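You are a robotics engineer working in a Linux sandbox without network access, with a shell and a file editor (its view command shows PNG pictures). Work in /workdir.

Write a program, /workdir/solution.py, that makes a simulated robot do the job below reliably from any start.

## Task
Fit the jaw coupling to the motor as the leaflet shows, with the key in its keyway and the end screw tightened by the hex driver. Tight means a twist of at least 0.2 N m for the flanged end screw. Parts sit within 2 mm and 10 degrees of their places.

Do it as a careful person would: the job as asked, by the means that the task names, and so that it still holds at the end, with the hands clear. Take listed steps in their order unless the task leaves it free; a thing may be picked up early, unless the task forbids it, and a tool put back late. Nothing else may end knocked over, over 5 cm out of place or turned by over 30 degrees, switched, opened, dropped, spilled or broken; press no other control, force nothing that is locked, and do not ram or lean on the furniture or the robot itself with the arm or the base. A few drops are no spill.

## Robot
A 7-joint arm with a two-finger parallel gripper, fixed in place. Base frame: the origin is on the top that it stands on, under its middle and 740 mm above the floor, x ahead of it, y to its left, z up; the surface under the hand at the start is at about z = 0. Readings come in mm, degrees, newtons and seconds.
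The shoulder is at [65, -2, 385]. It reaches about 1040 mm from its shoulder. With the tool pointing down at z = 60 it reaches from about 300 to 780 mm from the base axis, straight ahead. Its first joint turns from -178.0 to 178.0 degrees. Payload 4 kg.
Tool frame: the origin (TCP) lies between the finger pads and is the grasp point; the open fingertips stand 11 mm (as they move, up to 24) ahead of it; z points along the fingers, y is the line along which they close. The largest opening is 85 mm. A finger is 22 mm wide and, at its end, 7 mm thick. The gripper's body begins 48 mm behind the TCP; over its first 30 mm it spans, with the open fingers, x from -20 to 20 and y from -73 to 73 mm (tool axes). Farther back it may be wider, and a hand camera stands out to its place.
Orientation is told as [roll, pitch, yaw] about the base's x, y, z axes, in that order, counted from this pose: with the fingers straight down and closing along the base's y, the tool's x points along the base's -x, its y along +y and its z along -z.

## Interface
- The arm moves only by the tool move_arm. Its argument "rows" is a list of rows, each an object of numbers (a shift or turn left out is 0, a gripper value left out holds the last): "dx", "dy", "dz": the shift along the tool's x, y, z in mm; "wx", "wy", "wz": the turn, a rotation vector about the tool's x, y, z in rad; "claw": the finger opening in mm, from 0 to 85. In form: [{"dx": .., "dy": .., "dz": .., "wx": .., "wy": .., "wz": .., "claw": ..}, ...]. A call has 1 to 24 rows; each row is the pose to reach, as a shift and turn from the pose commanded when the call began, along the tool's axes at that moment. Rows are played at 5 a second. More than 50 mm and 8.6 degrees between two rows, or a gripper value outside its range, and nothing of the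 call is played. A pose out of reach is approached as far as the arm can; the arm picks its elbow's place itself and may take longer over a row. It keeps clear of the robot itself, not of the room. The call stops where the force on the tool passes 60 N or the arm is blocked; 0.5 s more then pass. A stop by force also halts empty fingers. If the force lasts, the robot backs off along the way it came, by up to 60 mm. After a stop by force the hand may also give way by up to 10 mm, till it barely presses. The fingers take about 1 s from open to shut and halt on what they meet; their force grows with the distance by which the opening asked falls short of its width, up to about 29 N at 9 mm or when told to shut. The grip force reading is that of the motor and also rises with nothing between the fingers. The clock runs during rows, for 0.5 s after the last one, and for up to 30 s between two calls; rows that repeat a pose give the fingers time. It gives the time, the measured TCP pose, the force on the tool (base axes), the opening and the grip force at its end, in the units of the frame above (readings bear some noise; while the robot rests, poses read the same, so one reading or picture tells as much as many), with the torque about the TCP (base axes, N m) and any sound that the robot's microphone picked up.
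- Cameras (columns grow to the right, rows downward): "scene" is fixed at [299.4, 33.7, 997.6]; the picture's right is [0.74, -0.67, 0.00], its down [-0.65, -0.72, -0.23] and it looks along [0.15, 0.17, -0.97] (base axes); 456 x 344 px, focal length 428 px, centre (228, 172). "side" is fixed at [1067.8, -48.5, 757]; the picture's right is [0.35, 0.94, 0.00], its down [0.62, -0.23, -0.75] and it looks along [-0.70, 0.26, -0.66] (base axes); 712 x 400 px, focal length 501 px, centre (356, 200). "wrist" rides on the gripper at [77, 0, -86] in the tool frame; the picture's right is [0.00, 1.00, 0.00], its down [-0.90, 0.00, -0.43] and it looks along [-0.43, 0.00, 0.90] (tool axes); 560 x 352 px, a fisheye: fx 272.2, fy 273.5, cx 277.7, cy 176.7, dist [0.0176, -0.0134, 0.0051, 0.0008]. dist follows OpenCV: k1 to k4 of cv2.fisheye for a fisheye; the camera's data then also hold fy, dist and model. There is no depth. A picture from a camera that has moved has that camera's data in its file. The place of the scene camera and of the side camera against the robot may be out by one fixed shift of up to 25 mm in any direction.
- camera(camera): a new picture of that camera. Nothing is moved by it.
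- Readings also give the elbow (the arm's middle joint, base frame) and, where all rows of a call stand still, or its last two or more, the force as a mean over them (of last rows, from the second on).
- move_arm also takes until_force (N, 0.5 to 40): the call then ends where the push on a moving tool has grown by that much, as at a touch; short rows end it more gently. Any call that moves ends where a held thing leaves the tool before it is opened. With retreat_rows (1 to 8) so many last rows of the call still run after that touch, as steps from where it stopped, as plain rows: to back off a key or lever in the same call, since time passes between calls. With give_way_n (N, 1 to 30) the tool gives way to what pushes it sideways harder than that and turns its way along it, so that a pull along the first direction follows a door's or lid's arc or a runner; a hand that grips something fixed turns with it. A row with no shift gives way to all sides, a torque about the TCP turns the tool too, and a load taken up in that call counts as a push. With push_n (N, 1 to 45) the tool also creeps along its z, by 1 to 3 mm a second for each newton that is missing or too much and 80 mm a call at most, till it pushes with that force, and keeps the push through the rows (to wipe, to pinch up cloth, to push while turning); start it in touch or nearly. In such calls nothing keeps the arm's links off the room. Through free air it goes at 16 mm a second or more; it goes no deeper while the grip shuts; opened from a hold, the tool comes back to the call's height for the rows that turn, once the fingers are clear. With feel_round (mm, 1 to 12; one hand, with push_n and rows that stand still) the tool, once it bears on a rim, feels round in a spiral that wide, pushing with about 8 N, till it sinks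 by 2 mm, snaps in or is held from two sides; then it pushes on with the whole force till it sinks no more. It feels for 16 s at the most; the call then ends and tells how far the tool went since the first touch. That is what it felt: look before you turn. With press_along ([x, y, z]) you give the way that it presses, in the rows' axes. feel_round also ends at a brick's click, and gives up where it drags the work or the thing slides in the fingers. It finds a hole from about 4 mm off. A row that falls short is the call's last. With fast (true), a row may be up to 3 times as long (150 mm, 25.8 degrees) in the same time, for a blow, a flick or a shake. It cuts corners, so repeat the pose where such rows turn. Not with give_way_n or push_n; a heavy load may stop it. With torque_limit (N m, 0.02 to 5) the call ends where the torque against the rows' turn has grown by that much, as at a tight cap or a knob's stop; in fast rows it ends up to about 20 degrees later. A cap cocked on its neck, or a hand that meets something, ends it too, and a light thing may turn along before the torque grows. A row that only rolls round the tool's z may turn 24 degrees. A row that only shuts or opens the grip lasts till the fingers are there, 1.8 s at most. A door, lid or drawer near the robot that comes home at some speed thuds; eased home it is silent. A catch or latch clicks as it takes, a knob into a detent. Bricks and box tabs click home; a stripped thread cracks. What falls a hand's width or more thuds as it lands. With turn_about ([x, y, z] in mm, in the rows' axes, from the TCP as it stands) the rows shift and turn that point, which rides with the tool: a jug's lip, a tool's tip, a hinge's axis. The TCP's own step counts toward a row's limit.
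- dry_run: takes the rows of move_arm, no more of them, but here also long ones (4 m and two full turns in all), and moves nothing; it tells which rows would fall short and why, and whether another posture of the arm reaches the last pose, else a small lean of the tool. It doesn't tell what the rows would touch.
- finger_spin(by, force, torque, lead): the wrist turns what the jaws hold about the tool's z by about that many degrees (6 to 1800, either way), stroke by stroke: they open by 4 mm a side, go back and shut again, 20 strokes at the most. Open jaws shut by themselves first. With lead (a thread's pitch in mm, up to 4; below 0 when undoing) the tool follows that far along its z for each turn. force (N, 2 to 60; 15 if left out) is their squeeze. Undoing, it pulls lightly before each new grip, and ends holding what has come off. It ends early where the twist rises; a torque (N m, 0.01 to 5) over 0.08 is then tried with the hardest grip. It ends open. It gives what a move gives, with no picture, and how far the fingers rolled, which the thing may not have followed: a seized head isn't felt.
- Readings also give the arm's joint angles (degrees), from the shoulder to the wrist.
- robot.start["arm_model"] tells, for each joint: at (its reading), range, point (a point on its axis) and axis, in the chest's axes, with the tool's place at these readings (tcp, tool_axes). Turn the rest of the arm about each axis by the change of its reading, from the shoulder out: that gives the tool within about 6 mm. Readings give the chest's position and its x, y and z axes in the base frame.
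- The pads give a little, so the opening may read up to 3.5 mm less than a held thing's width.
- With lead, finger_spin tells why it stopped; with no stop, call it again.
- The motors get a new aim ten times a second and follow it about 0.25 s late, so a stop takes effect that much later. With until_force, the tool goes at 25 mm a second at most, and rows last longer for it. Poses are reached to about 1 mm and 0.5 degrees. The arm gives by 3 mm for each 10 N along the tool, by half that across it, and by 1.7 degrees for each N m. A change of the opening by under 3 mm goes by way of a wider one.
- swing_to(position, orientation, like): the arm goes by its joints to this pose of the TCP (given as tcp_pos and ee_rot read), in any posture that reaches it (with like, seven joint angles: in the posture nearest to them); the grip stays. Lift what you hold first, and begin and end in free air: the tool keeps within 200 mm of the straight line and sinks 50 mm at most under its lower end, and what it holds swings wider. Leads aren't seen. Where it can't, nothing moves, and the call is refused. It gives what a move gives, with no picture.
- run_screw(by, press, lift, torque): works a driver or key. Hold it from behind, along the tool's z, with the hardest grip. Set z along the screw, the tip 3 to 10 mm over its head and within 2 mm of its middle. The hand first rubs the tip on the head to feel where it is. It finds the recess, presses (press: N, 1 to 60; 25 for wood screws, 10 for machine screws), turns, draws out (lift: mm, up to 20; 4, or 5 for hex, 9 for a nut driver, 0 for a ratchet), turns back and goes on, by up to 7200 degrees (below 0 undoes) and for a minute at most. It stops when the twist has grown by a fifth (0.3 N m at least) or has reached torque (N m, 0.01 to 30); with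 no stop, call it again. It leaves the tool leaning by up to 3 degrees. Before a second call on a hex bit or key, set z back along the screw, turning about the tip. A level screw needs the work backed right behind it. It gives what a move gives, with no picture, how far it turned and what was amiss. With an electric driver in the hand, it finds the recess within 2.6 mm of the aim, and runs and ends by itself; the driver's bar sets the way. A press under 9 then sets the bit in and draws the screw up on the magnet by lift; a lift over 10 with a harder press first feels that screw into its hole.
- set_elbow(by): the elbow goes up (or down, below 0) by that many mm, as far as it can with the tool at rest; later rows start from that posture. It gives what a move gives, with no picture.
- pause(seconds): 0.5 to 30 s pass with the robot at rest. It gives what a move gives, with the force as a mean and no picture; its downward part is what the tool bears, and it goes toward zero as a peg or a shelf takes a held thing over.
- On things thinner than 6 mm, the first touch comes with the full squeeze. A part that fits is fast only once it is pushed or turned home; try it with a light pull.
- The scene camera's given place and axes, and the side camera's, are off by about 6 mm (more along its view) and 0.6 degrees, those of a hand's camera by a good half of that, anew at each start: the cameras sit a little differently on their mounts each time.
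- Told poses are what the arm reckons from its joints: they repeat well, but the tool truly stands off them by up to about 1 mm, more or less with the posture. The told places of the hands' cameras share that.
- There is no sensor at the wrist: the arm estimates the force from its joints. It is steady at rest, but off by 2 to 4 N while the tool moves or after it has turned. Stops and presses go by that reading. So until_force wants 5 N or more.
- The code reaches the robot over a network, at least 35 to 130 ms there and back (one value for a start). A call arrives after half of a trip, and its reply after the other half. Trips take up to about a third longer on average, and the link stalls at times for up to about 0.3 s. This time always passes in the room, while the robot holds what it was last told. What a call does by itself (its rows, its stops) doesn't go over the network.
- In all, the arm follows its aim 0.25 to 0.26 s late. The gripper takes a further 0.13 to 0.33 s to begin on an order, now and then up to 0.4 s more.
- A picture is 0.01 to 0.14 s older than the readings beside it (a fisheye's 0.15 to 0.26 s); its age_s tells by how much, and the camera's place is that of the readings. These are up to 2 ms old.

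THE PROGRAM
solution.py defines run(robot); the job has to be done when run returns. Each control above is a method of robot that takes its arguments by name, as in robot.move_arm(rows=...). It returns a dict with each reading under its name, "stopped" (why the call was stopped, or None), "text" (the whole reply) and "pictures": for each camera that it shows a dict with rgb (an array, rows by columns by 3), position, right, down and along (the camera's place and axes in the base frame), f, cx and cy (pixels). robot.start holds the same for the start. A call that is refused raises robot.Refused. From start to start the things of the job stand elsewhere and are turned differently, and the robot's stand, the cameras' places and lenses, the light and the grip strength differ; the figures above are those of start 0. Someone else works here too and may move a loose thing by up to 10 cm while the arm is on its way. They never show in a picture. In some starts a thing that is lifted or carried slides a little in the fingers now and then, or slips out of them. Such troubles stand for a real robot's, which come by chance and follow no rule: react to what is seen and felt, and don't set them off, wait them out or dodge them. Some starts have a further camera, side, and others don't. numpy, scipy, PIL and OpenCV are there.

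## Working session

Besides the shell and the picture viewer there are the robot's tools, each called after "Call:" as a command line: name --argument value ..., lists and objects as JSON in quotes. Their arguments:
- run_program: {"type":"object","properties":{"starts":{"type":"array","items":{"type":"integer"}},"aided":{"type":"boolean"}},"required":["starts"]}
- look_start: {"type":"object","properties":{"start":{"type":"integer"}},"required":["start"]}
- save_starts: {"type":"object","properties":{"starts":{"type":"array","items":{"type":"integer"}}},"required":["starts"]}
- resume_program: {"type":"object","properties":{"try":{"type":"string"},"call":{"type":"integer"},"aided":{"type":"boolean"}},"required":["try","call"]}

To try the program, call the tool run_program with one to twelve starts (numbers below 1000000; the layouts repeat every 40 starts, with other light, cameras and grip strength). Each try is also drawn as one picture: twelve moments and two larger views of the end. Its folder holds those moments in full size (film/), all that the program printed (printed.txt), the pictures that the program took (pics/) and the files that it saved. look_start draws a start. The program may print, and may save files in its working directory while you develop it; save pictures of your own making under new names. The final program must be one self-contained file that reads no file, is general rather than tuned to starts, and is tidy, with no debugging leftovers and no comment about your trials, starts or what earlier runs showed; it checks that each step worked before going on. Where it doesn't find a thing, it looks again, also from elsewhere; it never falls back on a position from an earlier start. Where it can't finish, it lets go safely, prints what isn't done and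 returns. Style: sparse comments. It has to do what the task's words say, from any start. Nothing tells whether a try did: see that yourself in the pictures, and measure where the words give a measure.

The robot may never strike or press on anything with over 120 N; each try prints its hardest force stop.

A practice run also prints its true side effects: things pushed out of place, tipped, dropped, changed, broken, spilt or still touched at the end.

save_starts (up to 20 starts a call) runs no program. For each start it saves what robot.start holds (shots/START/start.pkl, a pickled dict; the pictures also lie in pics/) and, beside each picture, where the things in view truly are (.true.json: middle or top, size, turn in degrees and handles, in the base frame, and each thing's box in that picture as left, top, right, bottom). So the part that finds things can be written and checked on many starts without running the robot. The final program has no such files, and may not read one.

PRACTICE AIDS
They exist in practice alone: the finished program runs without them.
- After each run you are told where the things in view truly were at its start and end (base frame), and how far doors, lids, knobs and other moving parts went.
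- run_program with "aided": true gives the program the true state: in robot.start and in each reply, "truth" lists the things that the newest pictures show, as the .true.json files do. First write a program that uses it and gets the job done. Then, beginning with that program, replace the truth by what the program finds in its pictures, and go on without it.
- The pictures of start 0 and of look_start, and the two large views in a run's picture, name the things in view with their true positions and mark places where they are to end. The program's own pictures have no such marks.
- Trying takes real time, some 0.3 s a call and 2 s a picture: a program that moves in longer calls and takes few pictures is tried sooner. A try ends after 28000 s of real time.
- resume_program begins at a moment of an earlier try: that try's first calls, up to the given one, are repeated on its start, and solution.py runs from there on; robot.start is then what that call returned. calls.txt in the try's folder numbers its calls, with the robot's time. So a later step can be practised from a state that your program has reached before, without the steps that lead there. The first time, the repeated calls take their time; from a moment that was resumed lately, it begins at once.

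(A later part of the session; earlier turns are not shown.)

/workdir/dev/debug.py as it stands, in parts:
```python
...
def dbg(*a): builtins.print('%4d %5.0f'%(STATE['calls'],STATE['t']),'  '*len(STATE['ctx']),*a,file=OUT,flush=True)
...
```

```bash
cd /workdir; cat > dev/d.sh <<'E'
#!/bin/sh
# d.sh run from-pattern count
grep -v "motor_in $\|^ *File\|^    [ a-z~^]*[(~^.=]\|^Traceback\|^$" /workdir/runs/$1/dbg.txt | sed -n "/$2/,\$p" | sed 's/  */ /g' | cut -c1-${4:-150} | head -${3:-60}
E
chmod +x dev/d.sh; dev/d.sh 022_start0 "mount end" 34; echo; dev/d.sh 022_start23 "mount motor" 24; echo;  dev/d.sh 022_start33 "mount motor" 200 | grep -v "follow\|motor_in" | awk 'NR<75'
```

```text
 169 207 mount end screw
 169 207 set_aside end screw
 173 212 <follow #32 True err[ 0. -0.3 0.2] yaw0 tilt 0/0
 176 215 <follow #33 False -
 176 215 <grip False polar [772. 28. 92. 2. -22.] w 40.8/40
 176 215 search end screw [748.8 365.2 -0.1]
 188 224 set_aside end screw
 192 229 <follow #37 True err[-6.8 -3.4 3.3] yaw0 tilt 0/56
 195 232 <follow #38 True err[-6.4 -5.5 3.3] yaw0 tilt 0/56
 200 239 <feel False left [-0.68 0.22 -0.13] foot F [-0.9 -0.8 0.4]
 210 250 <grip False polar [759. 22. 98. 53. -22.] w 40.4/40
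 210 250 set_aside end screw
 214 253 <follow #40 False err[-2.2 -3.3 3.2] yaw0 tilt 0/56
 214 253 <grip False polar [758. 22. 152. 52. -22.] w 40.4/40
 214 253 set_aside end screw
 218 257 <follow #41 True err[-1.6 -3.4 3.2] yaw0 tilt 0/56
 221 260 <follow #42 True err[-0.7 -7. 3.2] yaw0 tilt 0/56
 223 264 <feel False left [ 0.5 0.25 -0.18] foot F [-0.7 1.1 0.1]
 233 274 <grip False polar [762. 22. 94. 53. -32.] w 39.6/40
 233 274 set_aside end screw
 237 277 <follow #44 False err[-0.5 -7.4 3.2] yaw0 tilt 0/56
 237 277 <grip False polar [763. 22. 152. 53. -22.] w 39.6/40
 237 277 set_aside end screw
 241 281 <follow #45 True err[-0.1 -7. 3.3] yaw0 tilt 0/56
 244 284 <follow #46 True err[ 0.4 -5. 3.2] yaw0 tilt 0/56
 247 289 <feel False left [-0.22 0.02 -0.18] foot F [ 1.3 -0.8 -0.4]
 256 298 <grip False polar [768. 22. 91. 53. -32.] w 39.6/40
 256 298 set_aside end screw
 260 301 <follow #48 False err[ 0.1 -7.1 3.2] yaw0 tilt 0/56
 260 301 <grip False polar [769. 22. 150. 53. -32.] w 39.6/40
 260 301 set_aside end screw
 264 305 <follow #49 True err[-0. -6.7 3.2] yaw0 tilt 0/56
 267 308 <follow #50 True err[-0.1 -7. 3.2] yaw0 tilt 0/56
 272 314 <feel False left [-0.14 -0.28 -0.67] foot F [1.1 0.4 1.5]

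 59 69 mount motor hub
 59 69 set_aside motor hub
 63 91 <follow #14 True err[ 0.7 -0.8 -0.6] yaw2 tilt 0/0
 66 94 <follow #15 True err[ 0.9 -0.8 -0.6] yaw-0 tilt 0/0
 70 101 <feel False left [-0.21 0.15 0.17] foot F [ 0.7 -0.8 1.5]
 77 107 <grip True polar [787. 11. 24. 10. -22.] w 53.4/71
 80 110 put_down [668.2 208.9 0. ] y-120
 83 113 <inspect_hold #17 hold [-5.83 -0.14 24.11] pitch 21.9 err[ 0.7 -0.5 -0.6] yaw-1 tilt 0/0 a0.77
 86 118 <feel True left [0.06 0.39 7.35] foot 4.4 F [ 0.4 -0.4 0.2]
 93 125 <follow #18 True err[ 0.2 -0.5 -0.5] yaw-0 tilt 0/0
 96 129 <follow #19 True err[ 0.5 -0.6 -0.5] yaw0 tilt 0/0
 98 134 <feel False left [ 0.25 -0.38 0.18] foot F [-0.3 2.4 1.4]
 105 140 <grip True polar [643. 19. 24. 26. -0.] w 53.4/71
 106 141 TROUBLE in mount the motor hub slipped out of the fingers
 106 141 Traceback (most recent call last):
 try: _run(Spy(robot))
 try: r=f(self,*a,**k)
 raise Trouble(f'the {part.name} slipped out of the fingers')
<run_path>.Trouble: the motor hub slipped out of the fingers

 59 67 mount motor hub
 68 97 <feel False left [ 0.96 0.13 -0.26] foot F [-0.2 -1.2 1.2]
 75 104 <grip True polar [702. 32. 24. -64. -0.] w 53.8/71
 80 107 <inspect_hold #17 hold [-0.51 0.15 24.22] pitch 0.2 err[ 0.8 -0.4 0.3] yaw0 tilt 0/1 a0.73
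 80 107 insert motor hub
 83 113 <inspect_hold #18 hold [-1.61 0.24 26.98] pitch 1.9 err[0.3 0.5 0.3] yaw0 tilt 2/1 a0.74
 89 118 <inspect_hold #19 hold [-1.53 0.41 26.97] pitch 1.9 err[0. 0.4 0.8] yaw-0 tilt 0/1 a0.75
 95 128 <feel True left [-0.26 -0.23 3.26] foot 119.8 F [ 0.1 -0.6 -0.1]
 104 135 <mount (-0.18,-0.07,0.65) [([537.0, 170.0, 139.0], -135.0, 0)]
 104 135 mount key
 114 150 <feel False left [ 0.24 -0.07 0.02] foot F [0.1 0. 0.3]
 121 156 <grip True polar [463. -4. 42. -32. 0.] w 6.1/22
 125 158 <inspect_hold #25 hold [-0.17 -0.15 42.15] pitch -0.1 err[ 0. -0.5 0.1] yaw-0 tilt 1/3 a0.76
 125 158 insert key
 128 163 <inspect_hold #26 hold [-0.43 -0.15 42.07] pitch -0.1 err[-0.4 0. -0.7] yaw-0 tilt 0/2 a0.89
 134 168 <inspect_hold #27 hold [-0.89 -0.14 40.65] pitch 1.7 err[-0.2 0. 1.7] yaw-0 tilt 2/2 a0.97
 139 173 <feel False left [-0.59 0.2 -0.28] foot 138.2 F [ 1.4 -3.5 2.1]
 148 181 <mount (2.28,0.28,0.58) [([531.0, 176.0, 131.0], 135.0, 0)]
 148 181 mount end screw
 158 196 <feel False left [-0.26 -0.2 0.12] foot F [ 0.3 -0.3 -1. ]
 165 202 <grip True polar [ 425. 12. 43. -131. 0.] w 9.6/25
 168 204 <inspect_hold #33 hold [-0.13 0.01 42.42] pitch 0.0 err[ 0.5 -0.2 0.4] yaw0 tilt 0/1 a0.54
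 168 204 insert end screw
 172 212 <inspect_hold #34 hold [ 0.31 0.02 41.53] pitch -0.4 err[-0.3 -0.2 1.9] yaw0 tilt 1/1 a0.87
 178 216 <inspect_hold #35 hold [ 0.11 0.11 41.46] pitch -0.4 err[-0.1 -0.5 0.9] yaw0 tilt 0/1 a0.80
 183 222 <feel False left [0.38 0.22 0.62] foot 137.6 F [-0.6 1.9 3.4]
 192 230 <mount (-2.00,-0.00,0.79) [([537.0, 170.0, 147.0], 173.0, 0)]
 192 230 tighten
 201 240 <feel False left [-0.52 -0.03 0.57] foot F [-1.6 -0.4 1.5]
 208 246 <grip True polar [234. 1. 119. -1. 10.] w 23.7/39
 211 248 <inspect_hold #41 hold [ 18.58 -0.02 112.62] pitch -10.3 err[-0.5 0.1 1.1] yaw0 tilt 0/0 a0.94
 214 253 <inspect_hold #42 hold [ 18.76 -0.27 112.69] pitch -10.4 err[-0.1 0.1 1.2] yaw0 tilt 0/1 a0.77
 217 255 <inspect_hold #43 hold [ 18.75 -0.09 112.67] pitch -10.4 err[0.2 0.3 1.3] yaw0 tilt 0/1 a0.77
 217 255 <sight_tip hold [ 17.94 -0.41 112.82] err[ 1. -0. 1.3] yaw0 tilt 0/1
 222 261 <feel True left [-0.28 0.4 5.87] foot 159.9 F [-0.9 -1.2 1. ]
 228 268 <feel True left [0.11 1.03 3.59] foot 156.6 F [-0.1 -0.6 0.6]
 229 269 <twist (-25, 4) tip [537.55 170.38 154.32] rel -115 w 23.7 t7 -0.13 F [1.5 1.6 1. ]
 229 269 <engage head [537.76 169.26 158.03] tip [537.55 170.38 154.32]
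 230 270 <twist (-30,) tip [537.93 170.12 154.31] rel -145 w 23.7 t7 -0.41 F [0.1 1.9 5.5]
 230 270 regrip 54.60 [ 0. 0. 115.] y180
 239 279 run_down 3.73
 247 293 <feel True left [-0.27 0.52 5.19] foot 158.2 F [ 1. -0.8 1.3]
 248 294 <twist (-25, 4) tip [537.2 168.9 156.94] rel 78 w 23.7 t7 0.12 F [-0.6 -1.5 3.1]
 249 296 <twist (-25, 4) tip [536.89 169.49 156.21] rel 53 w 23.7 t7 0.08 F [-2.1 -0.5 2.9]
 249 296 <engage head [537.93 170.12 158.03] tip [536.89 169.49 156.21]
 250 297 <twist (-40,) tip [536.81 169.81 154.42] rel 13 w 23.7 t7 0.44 F [-4.4 -0.7 5.6]
 251 299 <twist (-40,) tip [536.76 170.31 154.32] rel -27 w 23.7 t7 0.32 F [-3.2 -1.8 6.6]
 252 301 <twist (-40,) tip [537.34 170.4 154.31] rel -67 w 23.7 t7 0.42 F [-2.3 -1.8 6.5]
 253 303 <twist (-40,) tip [537.67 170.48 154.22] rel -107 w 23.7 t7 0.22 F [-0.8 -1.5 5.7]
 262 318 <feel False left [-0.58 -0.27 1.47] foot 154.4 F [ 0.4 -0.6 3. ]
 262 318 <engage head [537.67 170.48 157.95] tip [537.82 169.74 154.43]
 263 319 <twist (-40,) tip [537.21 169.51 154.12] rel 101 w 23.7 t7 0.22 F [-1.9 -1.8 4.9]
 264 321 <twist (-40,) tip [537.11 170.04 153.92] rel 60 w 23.7 t7 0.47 F [-1.4 -1.1 4.1]
 265 323 <twist (-40,) tip [537.61 169.9 153.81] rel 20 w 23.7 t7 0.63 F [-3.3 -0.2 3.8]
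 266 325 <twist (-40,) tip [537.83 169.93 153.71] rel -19 w 23.7 t7 0.68 F [-2.9 -0.1 4.2]
 267 327 <twist (-40,) tip [537.67 169.82 153.52] rel -59 w 23.7 t7 0.74 F [-3.6 -2.2 5.9]
 268 328 <twist (-40,) tip [537.44 169.6 153.22] rel -99 w 23.7 t7 0.48 F [-3.3 -1.1 5.8]
 269 330 <twist (-40,) tip [537.76 170.03 153.42] rel -139 w 23.7 t7 0.20 F [-2.1 -2. 6.6]
 278 345 <feel False left [ 0.04 -0.4 1.27] foot 153.4 F [-1.1 1.4 2. ]
 278 345 <engage head [537.76 170.03 157.15] tip [537.68 169.48 153.42]
 279 347 <twist (-40,) tip [537.22 169.64 153.32] rel 69 w 23.7 t7 0.23 F [-2.6 -0.3 6.3]
 280 349 <twist (-40,) tip [537.15 169.84 153.11] rel 29 w 23.7 t7 0.42 F [-4.5 0.1 5.4]
 281 351 <twist (-40,) tip [537.16 169.91 152.92] rel -11 w 23.7 t7 0.55 F [-4.3 -0.1 5.6]
 282 352 <twist (-40,) tip [537.34 170.02 152.82] rel -51 w 23.7 t7 0.50 F [-4.6 -0.1 5.3]
 283 354 <twist (-40,) tip [537.38 170.16 152.72] rel -91 w 23.7 t7 0.27 F [-1.8 0.5 4.6]
 284 356 <twist (-40,) tip [537.7 170.1 152.71] rel -131 w 23.7 t7 0.29 F [-1.6 0.7 5.8]
 294 373 <feel False left [-0.5 0.17 1.48] foot 152.9 F [-0.4 -2.6 3.2]
 294 373 <engage head [537.7 170.1 156.44] tip [537.38 169.83 152.92]
 295 375 <twist (-40,) tip [537.49 169.82 152.82] rel 77 w 23.7 t7 0.32 F [-3.3 -1.9 5.2]
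 296 377 <twist (-40,) tip [537.74 170.13 152.31] rel 37 w 23.7 t7 0.54 F [-3.4 -3.5 6.4]
 297 379 <twist (-40,) tip [537.96 170.15 152.32] rel -3 w 23.7 t7 0.49 F [-4.9 -2.6 5.1]
 298 380 <twist (-40,) tip [538.04 169.64 152.32] rel -42 w 23.7 t7 0.62 F [-4.8 -3.5 5.3]
 299 382 <twist (-40,) tip [537.56 169.33 152.11] rel -83 w 23.7 t7 0.44 F [-3.2 -3.3 4.9]
 300 384 <twist (-40,) tip [537.51 169.67 151.93] rel -122 w 23.7 t7 0.21 F [-3.6 -3.3 4.8]
```

```bash
cd /workdir/dev && wc -l src/*.py && cat src/0_head.py src/1_shape.py src/2_things.py
```

```text
   82 src/0_head.py
  121 src/1_shape.py
  114 src/2_things.py
  180 src/3_view.py
  174 src/4_find.py
  152 src/5_arm.py
  125 src/6_bench.py
  190 src/7_hands.py
  220 src/8_job.py
 1358 total
"""Fits a jaw coupling to a motor: hub, key, end screw, spider, pump hub. Units: mm, degrees, N."""
from dataclasses import dataclass
from functools import lru_cache
from itertools import islice, product
from typing import Callable

import cv2
import numpy as np
from scipy.optimize import least_squares
from scipy.spatial import ConvexHull
from scipy.spatial.transform import Rotation

X, Y, Z = np.eye(3)
inv = np.linalg.inv
norm = np.linalg.norm


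class Trouble(Exception):
    """A step did not work."""


# ---------------------------------------------------------------- geometry

def wrap(angle, period=360):
    return (angle + period / 2) % period - period / 2


def heading(v):
    return np.degrees(np.arctan2(v[1], v[0]))


def radial(angle):
    a = np.radians(angle)
    return np.stack([np.cos(a), np.sin(a), 0 * a], -1)


def shift(x=0.0, y=0.0, z=0.0):
    T = np.eye(4)
    T[:3, 3] = x, y, z
    return T


def turn(axis, angle):
    T = np.eye(4)
    T[:3, :3] = cv2.Rodrigues(np.asarray(axis, float) * np.radians(angle))[0]
    return T


def upright(x, y, z=0.0, yaw=0.0):
    return shift(x, y, z) @ turn(Z, yaw)


def nudge(x):
    return shift(*x[:3]) @ turn(x[3:6], 1)


def apply(T, points):
    return np.asarray(points, float) @ T[:3, :3].T + T[:3, 3]


def angle_between(a, b):
    return np.degrees(np.arccos(np.clip(a @ b / (norm(a) * norm(b)), -1, 1)))


def turned(A, B):
    return np.degrees(Rotation.from_matrix(A[:3, :3].T @ B[:3, :3]).magnitude())


def hand_frame(pose):
    """pose is x, y, z, yaw, tilt. The fingers close level; a positive tilt lowers the camera's side."""
    return upright(*pose[:4]) @ turn(Y, 180 - pose[4])


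def hand_pose(T):
    yaw = heading(T[:3, 1]) - 90
    return np.r_[T[:3, 3], yaw, np.degrees(np.arctan2(T[:3, 2] @ radial(yaw), -T[2, 2]))]


def fingertip(width):
    """How far the fingertips stand ahead of the TCP."""
    return np.sqrt(57.15 ** 2 - (width / 2 - 5) ** 2) - 32.1


# ---------------------------------------------------------------- shapes

def box(x0, x1, y0, y1):
    return np.array([(x1, y1), (x0, y1), (x0, y0), (x1, y0)], float)


def square(half):
    return box(-half, half, -half, half)


def polygon(radius, corners, start=0.0):
    return radius * radial(start + np.arange(corners) * 360 / corners)[:, :2]


def rotated(outline, angle):
    return np.asarray(outline, float) @ turn(Z, angle)[:2, :2].T


def at_height(outline, z):
    return np.c_[outline, np.full(len(outline), z)]


class Shape:
    """Convex pieces for hiding and for clearance, and the edges that show in a picture."""

    def __init__(self, spacing):
        self.spacing = spacing
        self.hulls, self.pieces, self.rounds = [], [], []
        self.points, self.edges = np.zeros((0, 3)), np.zeros((0, 6))

    def _along(self, a, b):
        a, b = np.array(a, float), np.array(b, float)
        n = int(norm(b - a) / self.spacing) + 1
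        return np.c_[a + (b - a) * (np.arange(n)[:, None] + 1) / (n + 1), np.tile((b - a) / norm(b - a), (n, 1))]

    def edge(self, *corners):
        self.edges = np.vstack([self.edges] + [self._along(a, b) for a, b in zip(corners, corners[1:])])

    def rim(self, outline, z):
        self.edge(*at_height(np.vstack([outline, outline[:1]]), z))

    def circle(self, radius, z, start=0, end=360):
        n = int(np.radians(end - start) * max(radius / self.spacing, 1.6)) + 1
        angles = start + (end - start) * (np.arange(n) + 0.5) / n
        self.edges = np.vstack([self.edges, np.c_[radius * radial(angles) + z * Z, radial(angles + 90)]])

    def solid(self, bottom, top):
        corners = np.vstack([bottom, top])
        self.hulls.append(np.unique(ConvexHull(corners).equations.round(4), axis=0))
        pairs = [*zip(bottom, top), *zip(corners, np.vstack([np.roll(bottom, 1, 0), np.roll(top, 1, 0)]))]
        self.pieces.append(np.vstack([corners] + [self._along(a, b)[:, :3] for a, b in pairs]))
        self.points = np.vstack(self.pieces)

    def prism(self, outline, low, high, show=''):
        """show names the edges that count in a picture: t(op), b(ottom), s(ides)."""
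        self.solid(at_height(outline, low), at_height(outline, high))
        for z in [high] * ('t' in show) + [low] * ('b' in show):
            self.rim(outline, z)
        for x, y in outline if 's' in show else ():
            self.edge((x, y, low), (x, y, high))

    def disc(self, radius, low, high, show=''):
        self.prism(polygon(radius, 16), low, high)
        for z in [high] * ('t' in show) + [low] * ('b' in show):
            self.circle(radius, z)
        if 's' in show:
            self.rounds.append((radius, low, high))

    def distance(self, points):
        return np.min([(points @ h[:, :3].T + h[:, 3]).max(1) for h in self.hulls], axis=0)

    def hides(self, points, eye, margin=-0.3):
        hidden = np.zeros(len(points), bool)
        for h in self.hulls:
            here = points @ h[:, :3].T + h[:, 3] - margin
            slope = h[:, :3] @ eye + h[:, 3] - margin - here + 1e-9
            crossing = -here / slope
            hidden |= np.where(slope < 0, crossing, 0).max(1).clip(0) < np.where(slope > 0, crossing, 1).min(1).clip(None, 1)
        return hidden

    def seen_from(self, eye):
        edges = [self.edges]
        for radius, low, high in self.rounds:
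            if norm(eye[:2]) > radius + 1:
                half = np.degrees(np.arccos(radius / norm(eye[:2])))
                for foot in radius * radial(heading(eye) + np.array([-half, half])):
                    edges.append(self._along(foot + low * Z, foot + high * Z))
        edges = np.vstack(edges)
        return edges[~self.hides(edges[:, :3], eye)]


def clearance(shape, T, others):
    """The least distance, up to 30, between the shape at T and the others."""
    points, gap = apply(T, shape.points), 30.0
    for other, place in others:
        local = apply(inv(place), points)
        local = local[((local > other.points.min(0) - 45) & (local < other.points.max(0) + 45)).all(1)]
        if len(local):
            gap = min(gap, other.distance(local).min(), shape.distance(apply(inv(T) @ place, other.points)).min())
    return gap


@lru_cache(maxsize=None)
def hand_shape(width):
    s = Shape(9)
    pad, tip = width / 2, fingertip(width)
    for side in (1, -1):
        def slab(half, *outline):
            s.solid(*([(x, side * y, z) for y, z in outline] for x in (-half, half)))

        slab(11, (pad, tip), (pad + 7, tip), (pad + 7, tip - 38), (pad, tip - 38))
        slab(11, (pad + 7, tip - 6), (pad + 13, tip - 9), (pad + 14, tip - 38), (pad + 7, tip - 38))
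        slab(20, (pad + 1, tip - 38), (pad + 27, tip - 36), (max(pad + 31, 60), tip - 55), (73 - (85 - width) * 0.1, -62),
             (73 - (85 - width) * 0.1, -100), (6, -100), (6, -72))
    s.disc(40, -140, -72)
    s.disc(48, -350, -135)
    s.prism(box(40, 108, -17, 17), -125, -76)
    s.prism(box(35, 80, -47, 47), -190, -140)
    return s


# ---------------------------------------------------------------- the things, each upright on z = 0

SHAFT_TOP = 143.5


def motor_shape():
    """The keyway faces -y, away from the terminal box."""
    s = Shape(4)
    s.prism(square(65.4), 0, 6, 't')
    s.disc(50, 6, 96)
    s.prism(box(-25, 25, 44, 72), 36, 79)
    s.prism(square(48.2), 95, 112, 't')
    s.prism(square(44.25), 112, 116.1, 't')
    s.disc(30.2, 116, 116.9, 't')
    s.disc(9.5, 117, SHAFT_TOP)
    s.circle(9.5, SHAFT_TOP, -60, 240)
    s.circle(3.2, SHAFT_TOP)
    return s


def add_jaws(s, first, root, end):
    """Three jaws that reach from the height root to the height end."""
    for k in range(3):
        middle = first + 120 * k
        corners = np.vstack([27.5 * radial(middle + np.array([-14, 14])), 17 * radial(middle + np.array([14, -14]))])
        s.prism(corners[:, :2], min(root, end), max(root, end), 's')
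        s.edge(*(corners[[1, 2, 3, 0]] + end * Z))
        s.circle(27.3, end, middle - 13, middle + 13)
        s.circle(27.4, root, middle + 14, middle + 106)


def hub_shape():
    s = Shape(2)
    s.disc(27.5, 0, 25, 'bs')
    s.circle(9.8, 25, -65, 245)
    s.edge(*at_height([(3.6, -9.2), (3.6, -12.7), (-3.6, -12.7), (-3.6, -9.2)], 25))
    add_jaws(s, 90, 25, 39)
    return s


def pump_hub_shape():
    s = Shape(2)
    s.disc(27.5, 14, 39, 'ts')
    s.circle(8.5, 39)
    add_jaws(s, 30, 14, 0)
    return s


def spider_shape():
    s = Shape(2)
    s.disc(15.2, 0, 15)
    s.circle(12.7, 15)
    arm = [(14.8, -3.8), (20.5, -5.0), (26.2, -4.8), (26.2, 4.8), (20.5, 5.0), (14.8, 3.8)]
    for k in range(6):
        s.prism(rotated(arm, 60 * k), 0, 15)
        for z in (0, 15):
            s.edge(*at_height(rotated(arm, 60 * k), z))
    return s


def key_shape():
    s = Shape(1.2)
    s.prism(square(3), 0, 24, 'tbs')
    return s


def screw_shape():
    s = Shape(1.5)
    s.disc(3, 0, 15, 'bs')
    s.disc(12, 15, 16.5, 't')
    s.disc(5, 16.5, 22.5, 'ts')
    s.circle(2.7, 22.5)
    return s


def driver_shape():
    s = Shape(2)
    s.disc(2.7, 0, 70, 'bs')
    s.disc(11.8, 76, 130, 's')
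    s.disc(9.2, 70, 134, 'tb')
    return s


def stand_shape():
    s = Shape(3)
    s.prism(box(-135, 25, -22.5, 22.5), 0, 12, 't')
    s.disc(8.5, 12, 34, 'ts')
    return s


def leaflet_shape():
    """A card that leans back toward +y."""
    s = Shape(12)
    s.solid(*([(x, -97, 0), (x, 97, 0), (x, 46, 268)] for x in (-210, 210)))
    s.edge((-210, 48, 265), (-210, -96, 5), (210, -96, 5), (210, 48, 265))
    return s


def plinth_shape():
    """The robot's own base plate and camera pole."""
    s = Shape(12)
    s.prism(box(-95, 118, -180, 220), 66, 100)
    s.prism(polygon(32, 8) + [-55, 190], 100, 700)
    s.prism(polygon(55, 8) + [60, 0], 100, 400)
    return s


MOTOR, LEAFLET, PLINTH, STAND = motor_shape(), leaflet_shape(), plinth_shape(), stand_shape()
HUB, KEY, SCREW, SPIDER, PUMP, DRIVER = hub_shape(), key_shape(), screw_shape(), spider_shape(), pump_hub_shape(), driver_shape()
DRIVER_TIP = Shape(0.5)
DRIVER_TIP.disc(2.6, 0, 10, 'bs')
ELBOW_ROOM = Shape(12)
ELBOW_ROOM.solid(at_height(polygon(55, 12), 0), at_height(polygon(115, 12), 100))
```

```bash
cd /workdir/dev && cat src/3_view.py src/4_find.py
```

```text
# ---------------------------------------------------------------- pictures

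class View:
    """One picture of the wrist camera, with the hand's pose and opening at that moment."""

    def __init__(self, picture, hand, width, mount):
        self.hand, self.width = hand, width
        axes = np.array([picture['right'], picture['down'], picture['along']], float).T
        u, _, vt = np.linalg.svd(axes)
        self.told = shift(*picture['position'])
        self.told[:3, :3] = u @ vt
        self.remount(mount)
        self.focal = np.array([picture['f'], picture.get('fy', picture['f'])])
        self.centre = np.array([picture['cx'], picture['cy']])
        self.dist = picture.get('dist') if picture.get('model') == 'fisheye' else None
        rgb = np.asarray(picture['rgb'], np.float32)
        rgb = cv2.GaussianBlur(rgb, (0, 0), 0.7)
        self.planes = rgb @ np.float32([[0.33, 0.33, 0.33], [0, 1, -1], [0.8, -0.8, 0]]).T
        self.light = cv2.GaussianBlur(self.planes[..., 0], (0, 0), 2) + 40
        gx, gy = (cv2.Sobel(self.planes, -1, *d, scale=1 / 8) / self.light[..., None] for d in ((1, 0), (0, 1)))
        self.tensor = np.dstack([(gx * gx).sum(2), (gx * gy).sum(2), (gy * gy).sum(2)])
        self.colours = self._colours(np.log(rgb + 12))
        around = cv2.medianBlur(rgb.round().astype(np.uint8), 17) + np.float32(12)
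        self.colours['speck'] = (norm(np.log((rgb + 12) / around), axis=2) / 0.3).clip(0, 1)
        self.clear = self._clear()

    def remount(self, mount):
        self.camera = self.told @ nudge(mount)
        self.eye = self.camera[:3, 3]

    def project(self, points):
        q = (np.asarray(points, float) - self.eye) @ self.camera[:3, :3]
        r = np.hypot(q[..., 0], q[..., 1]) + 1e-9
        t = np.arctan2(r, q[..., 2])
        if self.dist is None:
            d = np.tan(np.minimum(t, 1.5))
        else:
            d = t * np.polyval([*self.dist[::-1], 1], np.minimum(t, 1.3) ** 2)
        return q[..., :2] * (d / r)[..., None] * self.focal + self.centre

    @staticmethod
    def _colours(log):
        """How much each pixel looks like each colour, judged against the wood of the bench."""
        red, green, blue = np.moveaxis(log, 2, 0)
        warm, yellow = red - green, green - blue
        lit = (green > 4.3) & (warm > 0.05)
        count, bins = np.histogram(yellow[lit], 50, (0.2, 0.7))
        count = np.convolve(count, [1, 2, 3, 2, 1], 'same')
        level = bins[np.flatnonzero(count >= 0.4 * count.max())[-1]] - 0.02
        wood = lit & (abs(yellow - level) < 0.05)
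        if wood.sum() < 500:
            wood, level = lit, 0.36
        yellow = yellow - level
        warm, light = warm - np.median(warm[wood]), green - np.median(green[wood])

        def ramp(v, low, high):
            return np.clip((v - low) / (high - low), 0, 1).astype(np.float32)

        hot = ramp(warm, 0.18, 0.32)
        cold = ramp(-yellow, 0.42, 0.56)
        pale = ramp(-yellow, 0.07, 0.17)
        dark = ramp(-light, 0.55, 0.85) * (1 - hot) * (1 - cold)
        return {'red': hot * ramp(warm * 0.3 - yellow, 0.0, 0.15), 'orange': hot * ramp(yellow, 0.0, 0.15), 'blue': cold,
                'dark': dark, 'grey': pale * (1 - hot) * (1 - cold),
                'wood': (1 - pale) * (1 - hot) * ramp(light, -1.1, -0.8)}

    def _clear(self):
        clear = np.zeros_like(self.light)
        cv2.circle(clear, tuple(map(int, self.centre)), int(self.focal[0]), 1, -1)
        clear[:3] = clear[-16:] = clear[:, :3] = clear[:, -3:] = 0
        return self.without(clear, [apply(self.hand, p) for p in hand_shape(round(self.width)).pieces[:6]])

    def without(self, mask, pieces):
        mask = mask.copy()
        for points in pieces:
            points = points[(points - self.eye) @ self.camera[:3, 2] > 0]
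            if len(points):
                cv2.fillPoly(mask, [cv2.convexHull(self.project(points).round().astype(np.int32))], 0)
        return cv2.erode(mask, np.ones((5, 5)))

    def shows(self, uv):
        """Whether these pixels lie in the picture and beside the gripper."""
        return self.sample(self.clear, uv) > 0.99

    @staticmethod
    def sample(image, uv):
        flat = uv.reshape(-1, 2).astype(np.float32)
        grid = np.resize(flat, (len(flat) // 1000 + 1, 1000, 2))
        out = cv2.remap(image, grid, None, cv2.INTER_LINEAR, borderMode=cv2.BORDER_REPLICATE)
        return out.reshape(-1, *image.shape[2:])[:len(flat)].reshape(*uv.shape[:-1], *image.shape[2:])

    def trace(self, edges, T):
        """Pixels and unit normals of edges, for one pose T or a stack of them."""
        R, t = np.swapaxes(T[..., :3, :3], -1, -2), T[..., None, :3, 3]
        uv = self.project(edges[:, :3] @ R + t)
        along = self.project((edges[:, :3] + 0.2 * edges[:, 3:]) @ R + t) - uv
        return uv, along[..., ::-1] * [-1, 1] / (norm(along, axis=-1, keepdims=True) + 1e-9)

    def edges_of(self, shape, T, others=()):
        edges = shape.seen_from(apply(inv(T), self.eye))
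        points = apply(T, edges[:, :3])
        ok = self.shows(self.project(points))
        for other, place in others:
            ok &= ~other.hides(apply(inv(place), points), apply(inv(place), self.eye))
        return edges[ok]

    def support(self, edges, T):
        """From 0 to 1 for each edge point: how clearly the picture has an edge there, running that way."""
        uv, n = self.trace(edges, T)
        xx, xy, yy = np.moveaxis(self.sample(self.tensor, uv), -1, 0)
        across = xx * n[..., 0] ** 2 + 2 * xy * n[..., 0] * n[..., 1] + yy * n[..., 1] ** 2
        clean = (2 * across - xx - yy).clip(0) ** 2 / (xx + yy + 1e-9)
        return clean / (clean + 0.022 ** 2)

    def match(self, edges, T, reach):
        """The picture's edge nearest to each edge point: its pixel, normal and weight."""
        uv, n = self.trace(edges, T)
        steps = np.arange(-reach - 1, reach + 1.1, 0.25)
        lines = uv[:, None] + steps[:, None] * n[:, None]
        profile = sum(self.sample(self.planes, lines + k * n[:, None, ::-1] * [1, -1]) for k in (-1, 0, 1)) / 3
        slope = norm(profile[:, 4:] - profile[:, :-4], axis=2) / self.sample(self.light, uv)[:, None]
        middle, steps = slope[:, 2:-2], steps[4:-4]
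        peak = (middle >= slope[:, 1:-3]) & (middle >= slope[:, 3:-1])
        value = peak * np.sqrt(middle) * np.exp(-0.5 * (steps / reach) ** 2)
        best, rows = value.argmax(1), np.arange(len(uv))
        left, top, right = (slope[rows, best + k] for k in (0, 2, 4))
        offset = steps[best] + (0.25 * (right - left) / (2 * top - left - right + 1e-6)).clip(-0.25, 0.25)
        return uv + offset[:, None] * n, n, (value[rows, best] > 0) * ((top - 0.012) / 0.04).clip(0, 1)


def fit(shape, views, place, spread, reaches=(3, 2, 1.5, 1.2), others=()):
    """The parameters x, near zero by about spread, for which the shape at place(x, view) lies on the views' edges."""
    spread = np.array(spread, float)
    x = np.zeros(len(spread))
    for reach in reaches:
        seen = [(v, e, v.match(e, place(x, v), reach)) for v in views if len(e := v.edges_of(shape, place(x, v), others))]
        if not seen:
            break

        def misses(x):
            return np.concatenate([((v.project(apply(place(x, v), e[:, :3])) - m[0]) * m[1]).sum(1) for v, e, m in seen])

        r = misses(x)
        trust = np.concatenate([m[2] * 40 / max(m[2].sum(), 40) for _, _, m in seen])
        J = np.stack([misses(x + d) - r for d in np.eye(len(x)) * 0.01], 1) / 0.01
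        for _ in range(4):
            w = trust / (1 + (r / (0.4 * reach)) ** 2) ** 2
            step = np.linalg.solve(J.T @ (J * w[:, None]) + np.diag(spread ** -2), -J.T @ (w * r) - x / spread ** 2)
            x, r = x + step, r + J @ step
    return x


def agreement(shape, views, poses, others=()):
    """The mean support of the shape's edges, for each of a stack of poses that are all near the first."""
    total, count = np.zeros(len(poses)), 0
    for v in views:
        edges = v.edges_of(shape, poses[0], others)
        if len(edges):
            total, count = total + v.support(edges, poses).sum(1), count + len(edges)
    return total / max(count, 8)


def scan(shape, views, T, span, step, yaws=(0,), others=()):
    """The best of the poses on a level grid round T and at those turns about the vertical, with its agreement."""
    ticks = np.r_[0, np.arange(step, span + 1e-6, step), -np.arange(step, span + 1e-6, step)]
    best = (-1, T)
    for yaw in yaws:
        poses = np.tile(turn(Z, yaw) @ T, (len(ticks) ** 2, 1, 1))
        poses[:, :3, 3] = T[:3, 3] + [(x, y, 0) for x, y in product(ticks, ticks)]
        score = agreement(shape, views, poses, others)
        if score.max() > best[0]:
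            best = score.max(), poses[score.argmax()]
    return best


def slid(T, x, y, yaw=0.0, z=0.0):
    """T moved along the bench and turned about its own upright."""
    return upright(*(T[:3, 3] + [x, y, z]), yaw) @ shift(*-T[:3, 3]) @ T



# ---------------------------------------------------------------- finding things

class Plan:
    """A patch of the bench seen from above: what the views show on level planes over it, known things left out."""

    def __init__(self, views, centre, half, step, others=()):
        self.views, self.step = views, step
        ticks = np.arange(-half, half + step / 2, step)
        self.xy = np.stack(np.meshgrid(ticks, ticks), -1) + centre[:2]
        self.masks = [v.without(v.clear, [apply(T, p) for shape, T in others for p in shape.pieces]) for v in views]
        self.pixels = {}

    def mean(self, colour, z, kernel):
        """The mean of a colour under the kernel round each spot, over the views that show it."""
        if z not in self.pixels:
            points = np.dstack([self.xy, np.full(self.xy.shape[:2], z)])
            pixels = [v.project(points).astype(np.float32) for v in self.views]
            self.pixels[z] = [(uv, View.sample(mask, uv)) for mask, uv in zip(self.masks, pixels)]
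        total = sum(View.sample(v.colours[colour], uv) * ok for v, (uv, ok) in zip(self.views, self.pixels[z]))
        count = sum(ok for _, ok in self.pixels[z])
        kernel = (kernel / kernel.sum()).astype(np.float32)
        total, count = (cv2.filter2D(a, -1, kernel, borderType=cv2.BORDER_CONSTANT) for a in (total, count))
        return total.clip(0) / np.maximum(count, 0.2 * len(self.views) + 0.4)

    def offsets(self, reach):
        n = int(reach / self.step) + 1
        return np.mgrid[-n:n + 1, -n:n + 1][::-1].transpose(1, 2, 0) * self.step

    def ring(self, colour, z, inner, outer):
        r = norm(self.offsets(outer), axis=-1)
        return self.mean(colour, z, (r >= inner) & (r <= outer))

    def patch(self, colour, z, outline, yaw):
        local = rotated(self.offsets(norm(outline, axis=1).max()), -yaw)
        return self.mean(colour, z, ((local >= outline.min(0)) & (local <= outline.max(0))).all(-1))

    def peaks(self, score, apart, least, most=4):
        score, found = score.copy(), []
        while len(found) < most and score.max() > least:
            at = np.unravel_index(score.argmax(), score.shape)
            found.append((float(score[at]), self.xy[at]))
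            score[norm(self.xy - self.xy[at], axis=-1) < apart] = 0
        return found


def motor_spots(views, centre):
    plan = Plan(views, centre, 450, 5)
    score = plan.ring('grey', 116, 0, 44) * (1 - plan.ring('wood', 8, 0, 58)) * plan.ring('wood', 50, 105, 130) ** 2
    return plan.peaks(score, 80, 0.25)


def find_leaflet(views, centre, others):
    plan, best = Plan(views, centre, 600, 8, others), (0.3, None)
    for yaw in range(0, 360, 6):
        card = plan.patch('grey', 0, box(-205, 205, -90, -40), yaw) * plan.patch('grey', 100, box(-205, 205, -45, -20), yaw)
        beside = sum(plan.patch('wood', 0, box(x - 20, x + 20, -110, -60), yaw) for x in (-240, 240))
        score = card * plan.patch('wood', 0, box(-205, 205, -135, -103), yaw) * (beside + 0.5) / 2.5
        for value, xy in plan.peaks(score, 1, best[0], 1):
            best = value, upright(*xy, 0, yaw)
    T = best[1]
    return None if T is None else slid(T, *fit(LEAFLET, views, lambda x, v: slid(T, *x), [8, 8, 3], (8, 5, 3, 2), others))


def find_stand(views, centre, others):
    plan, best = Plan(views, centre, 440, 4, others), (0.35, None)
    for yaw in range(0, 360, 6):
        block = plan.patch('blue', 12, box(-133, 23, -20, 20), yaw) - plan.patch('blue', 12, box(-150, 40, -37, 37), yaw) / 2
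        score = block * (1 + plan.ring('blue', 34, 0, 8) / 4 + plan.ring('orange', 110, 0, 10) / 2)
        for value, xy in plan.peaks(score, 1, best[0], 1):
            best = value, upright(*xy, 0, yaw)
    if best[1] is None:
        return None
    T = scan(STAND, views, best[1], 6, 1.5, (-4, -2, 0, 2, 4), others)[1]
    return slid(T, *fit(STAND, views, lambda x, v: slid(T, *x), [3, 3, 2], others=others))


def calibrate(views, motor):
    """The error of the camera's mounting, and the motor's pose, that bring the views of the motor into accord."""
    def place(x, v):
        return v.camera @ inv(v.told @ nudge(x[:6])) @ slid(motor, *x[6:])

    points, spread = MOTOR.edges[::10, :3], np.array([4, 4, 4, 0.5, 0.5, 0.5, 9, 9, 3])
    near = [(v, v.project(apply(scan(MOTOR, [v], motor, 12, 1)[1], points))) for v in views[:5]]
    rough = least_squares(lambda x: np.r_[np.ravel([v.project(apply(place(x, v), points)) - uv for v, uv in near]) / 10, x / spread],
                          np.zeros(9)).x
    x = rough + fit(MOTOR, views, lambda x, v: place(rough + x, v), spread, (5, 3, 2, 1.5, 1.2, 1.2))
    for v in views:
        v.remount(x[:6])
    turns = [slid(motor, x[6], x[7], x[8] + a) for a in (0, 90, 180, 270)]
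    terminal_box = [(side, 57, 88) for side in (-10, 0, 10)]
    return x[:6], max(turns, key=lambda T: sum(View.sample(v.colours['blue'], v.project(apply(T, terminal_box))).sum() for v in views[:5]))


def hub_look(p):
    return p.ring('grey', 25, 12, 25) * (1 - p.ring('dark', 25, 12, 25)) * p.ring('wood', 20, 38, 48)


def key_look(p):
    standing = sum(p.ring('speck', z, 0, 2.6) for z in (6, 14, 22)) / 3 * (0.3 + p.ring('grey', 24, 0, 2.6)).clip(0, 1)
    lying = p.ring('speck', 6, 0, 2.6) * p.ring('grey', 6, 0, 2.6)
    return np.maximum(standing, lying) * (1 - p.ring('grey', 10, 14, 19)) ** 3 * p.ring('wood', 10, 14, 19)


def screw_look(p):
    return p.ring('grey', 16, 0, 10) * p.ring('wood', 14, 17, 25) ** 2


def spider_look(p):
    return 1.4 * p.ring('red', 15, 12, 24) * (1 - p.ring('red', 15, 0, 9)) * p.ring('wood', 10, 32, 42)


def pump_look(p):
    return p.ring('dark', 39, 10, 25) * p.ring('wood', 30, 40, 50)


def driver_look(p):
    return p.ring('orange', 110, 0, 9) * p.ring('orange', 85, 0, 9) * (1 - p.ring('orange', 110, 45, 60))


@dataclass(eq=False)
class Part:
    name: str
    shape: Shape
    look: Callable        # how much each spot of a Plan looks like the part
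    period: int           # the turn about its axis after which it looks the same; 0 if round
    grip: tuple           # height of the pinch, how far the fingertips pass it, width
    faces: int            # step between the directions in which the fingers may close; 0 for any
    seat: tuple = ()      # its place on the motor: y, z
    entry: float = 0.0    # height of its foot where it meets the assembly
    release: float = 0.0  # height of its foot where the fingers let go
    ease: float = 8.0     # how much they open then


MOTOR_HUB = Part('motor hub', HUB, hub_look, 360, (12, 9, 55), 0, (0, 119.5), 143.5, 119.5)
SHAFT_KEY = Part('key', KEY, key_look, 90, (21, 4, 6), 90, (-9.4, 119), 144.5, 138.5, 3.6)
END_SCREW = Part('end screw', SCREW, screw_look, 0, (20, 3, 9), 0, (0, 135.7), 143.5, 137, 5)
COUPLING_SPIDER = Part('spider', SPIDER, spider_look, 60, (11.5, 4, 53), 60, (0, 144.5), 158.5, 151.5)
PUMP_HUB = Part('pump hub', PUMP, pump_look, 120, (25, 9, 55), 60, (0, 145), 159.5, 145)
HEX_DRIVER = Part('hex driver', DRIVER, driver_look, 0, (106, 15, 23), 0)
PARTS = MOTOR_HUB, PUMP_HUB, COUPLING_SPIDER, END_SCREW, SHAFT_KEY


def rests(part):
    """The ways that a part may lie, round its middle, each with the turns that make a difference."""
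    yield shift(z=4 * (part is HEX_DRIVER)), np.arange(0, part.period or 1, 10)
    if part is SHAFT_KEY:
        yield shift(-12, 0, 3) @ turn(Y, 90), np.arange(0, 180, 10)


def refine(part, views, T, others):
    spread = [2, 2, 8 if part.period else 0.01, 0.01 if part is HEX_DRIVER else 0.6]
    return slid(T, *fit(part.shape, views, lambda x, v: slid(T, *x), spread, others=others))


def locate(part, views, centre, half, others):
    """The part's pose within that distance of the centre, or None."""
    plan, best = Plan(views, centre, half, 2.5, others), (0.17, None)
    for likeness, xy in plan.peaks(part.look(plan), 20, 0.3, 3):
        near = sorted(views, key=lambda v: norm(v.eye[:2] - xy) - 1000 * v.shows(v.project([[*xy, 10]]))[0])[:5]
        for rest, yaws in rests(part):
            T = max((scan(part.shape, near, upright(*xy, 0, a) @ rest, 7.5, 1.5, others=others) for a in yaws), key=lambda r: r[0])[1]
            T = refine(part, near, T, others)
            best = max(best, (likeness * agreement(part.shape, near, T[None], others)[0], T), key=lambda r: r[0])
    return best[1]


def like(part, T, old):
    """Of the poses that look the same as T, the one nearest to old."""
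    same = [T @ turn(Z, a) for a in np.arange(0, 360, part.period)] if part.period else [shift(*T[:3, 3] - old[:3, 3]) @ old]
    if part is SHAFT_KEY:
        same += [S @ shift(z=24) @ turn(X, 180) for S in same]
    return min(same, key=lambda S: turned(S, old))
```

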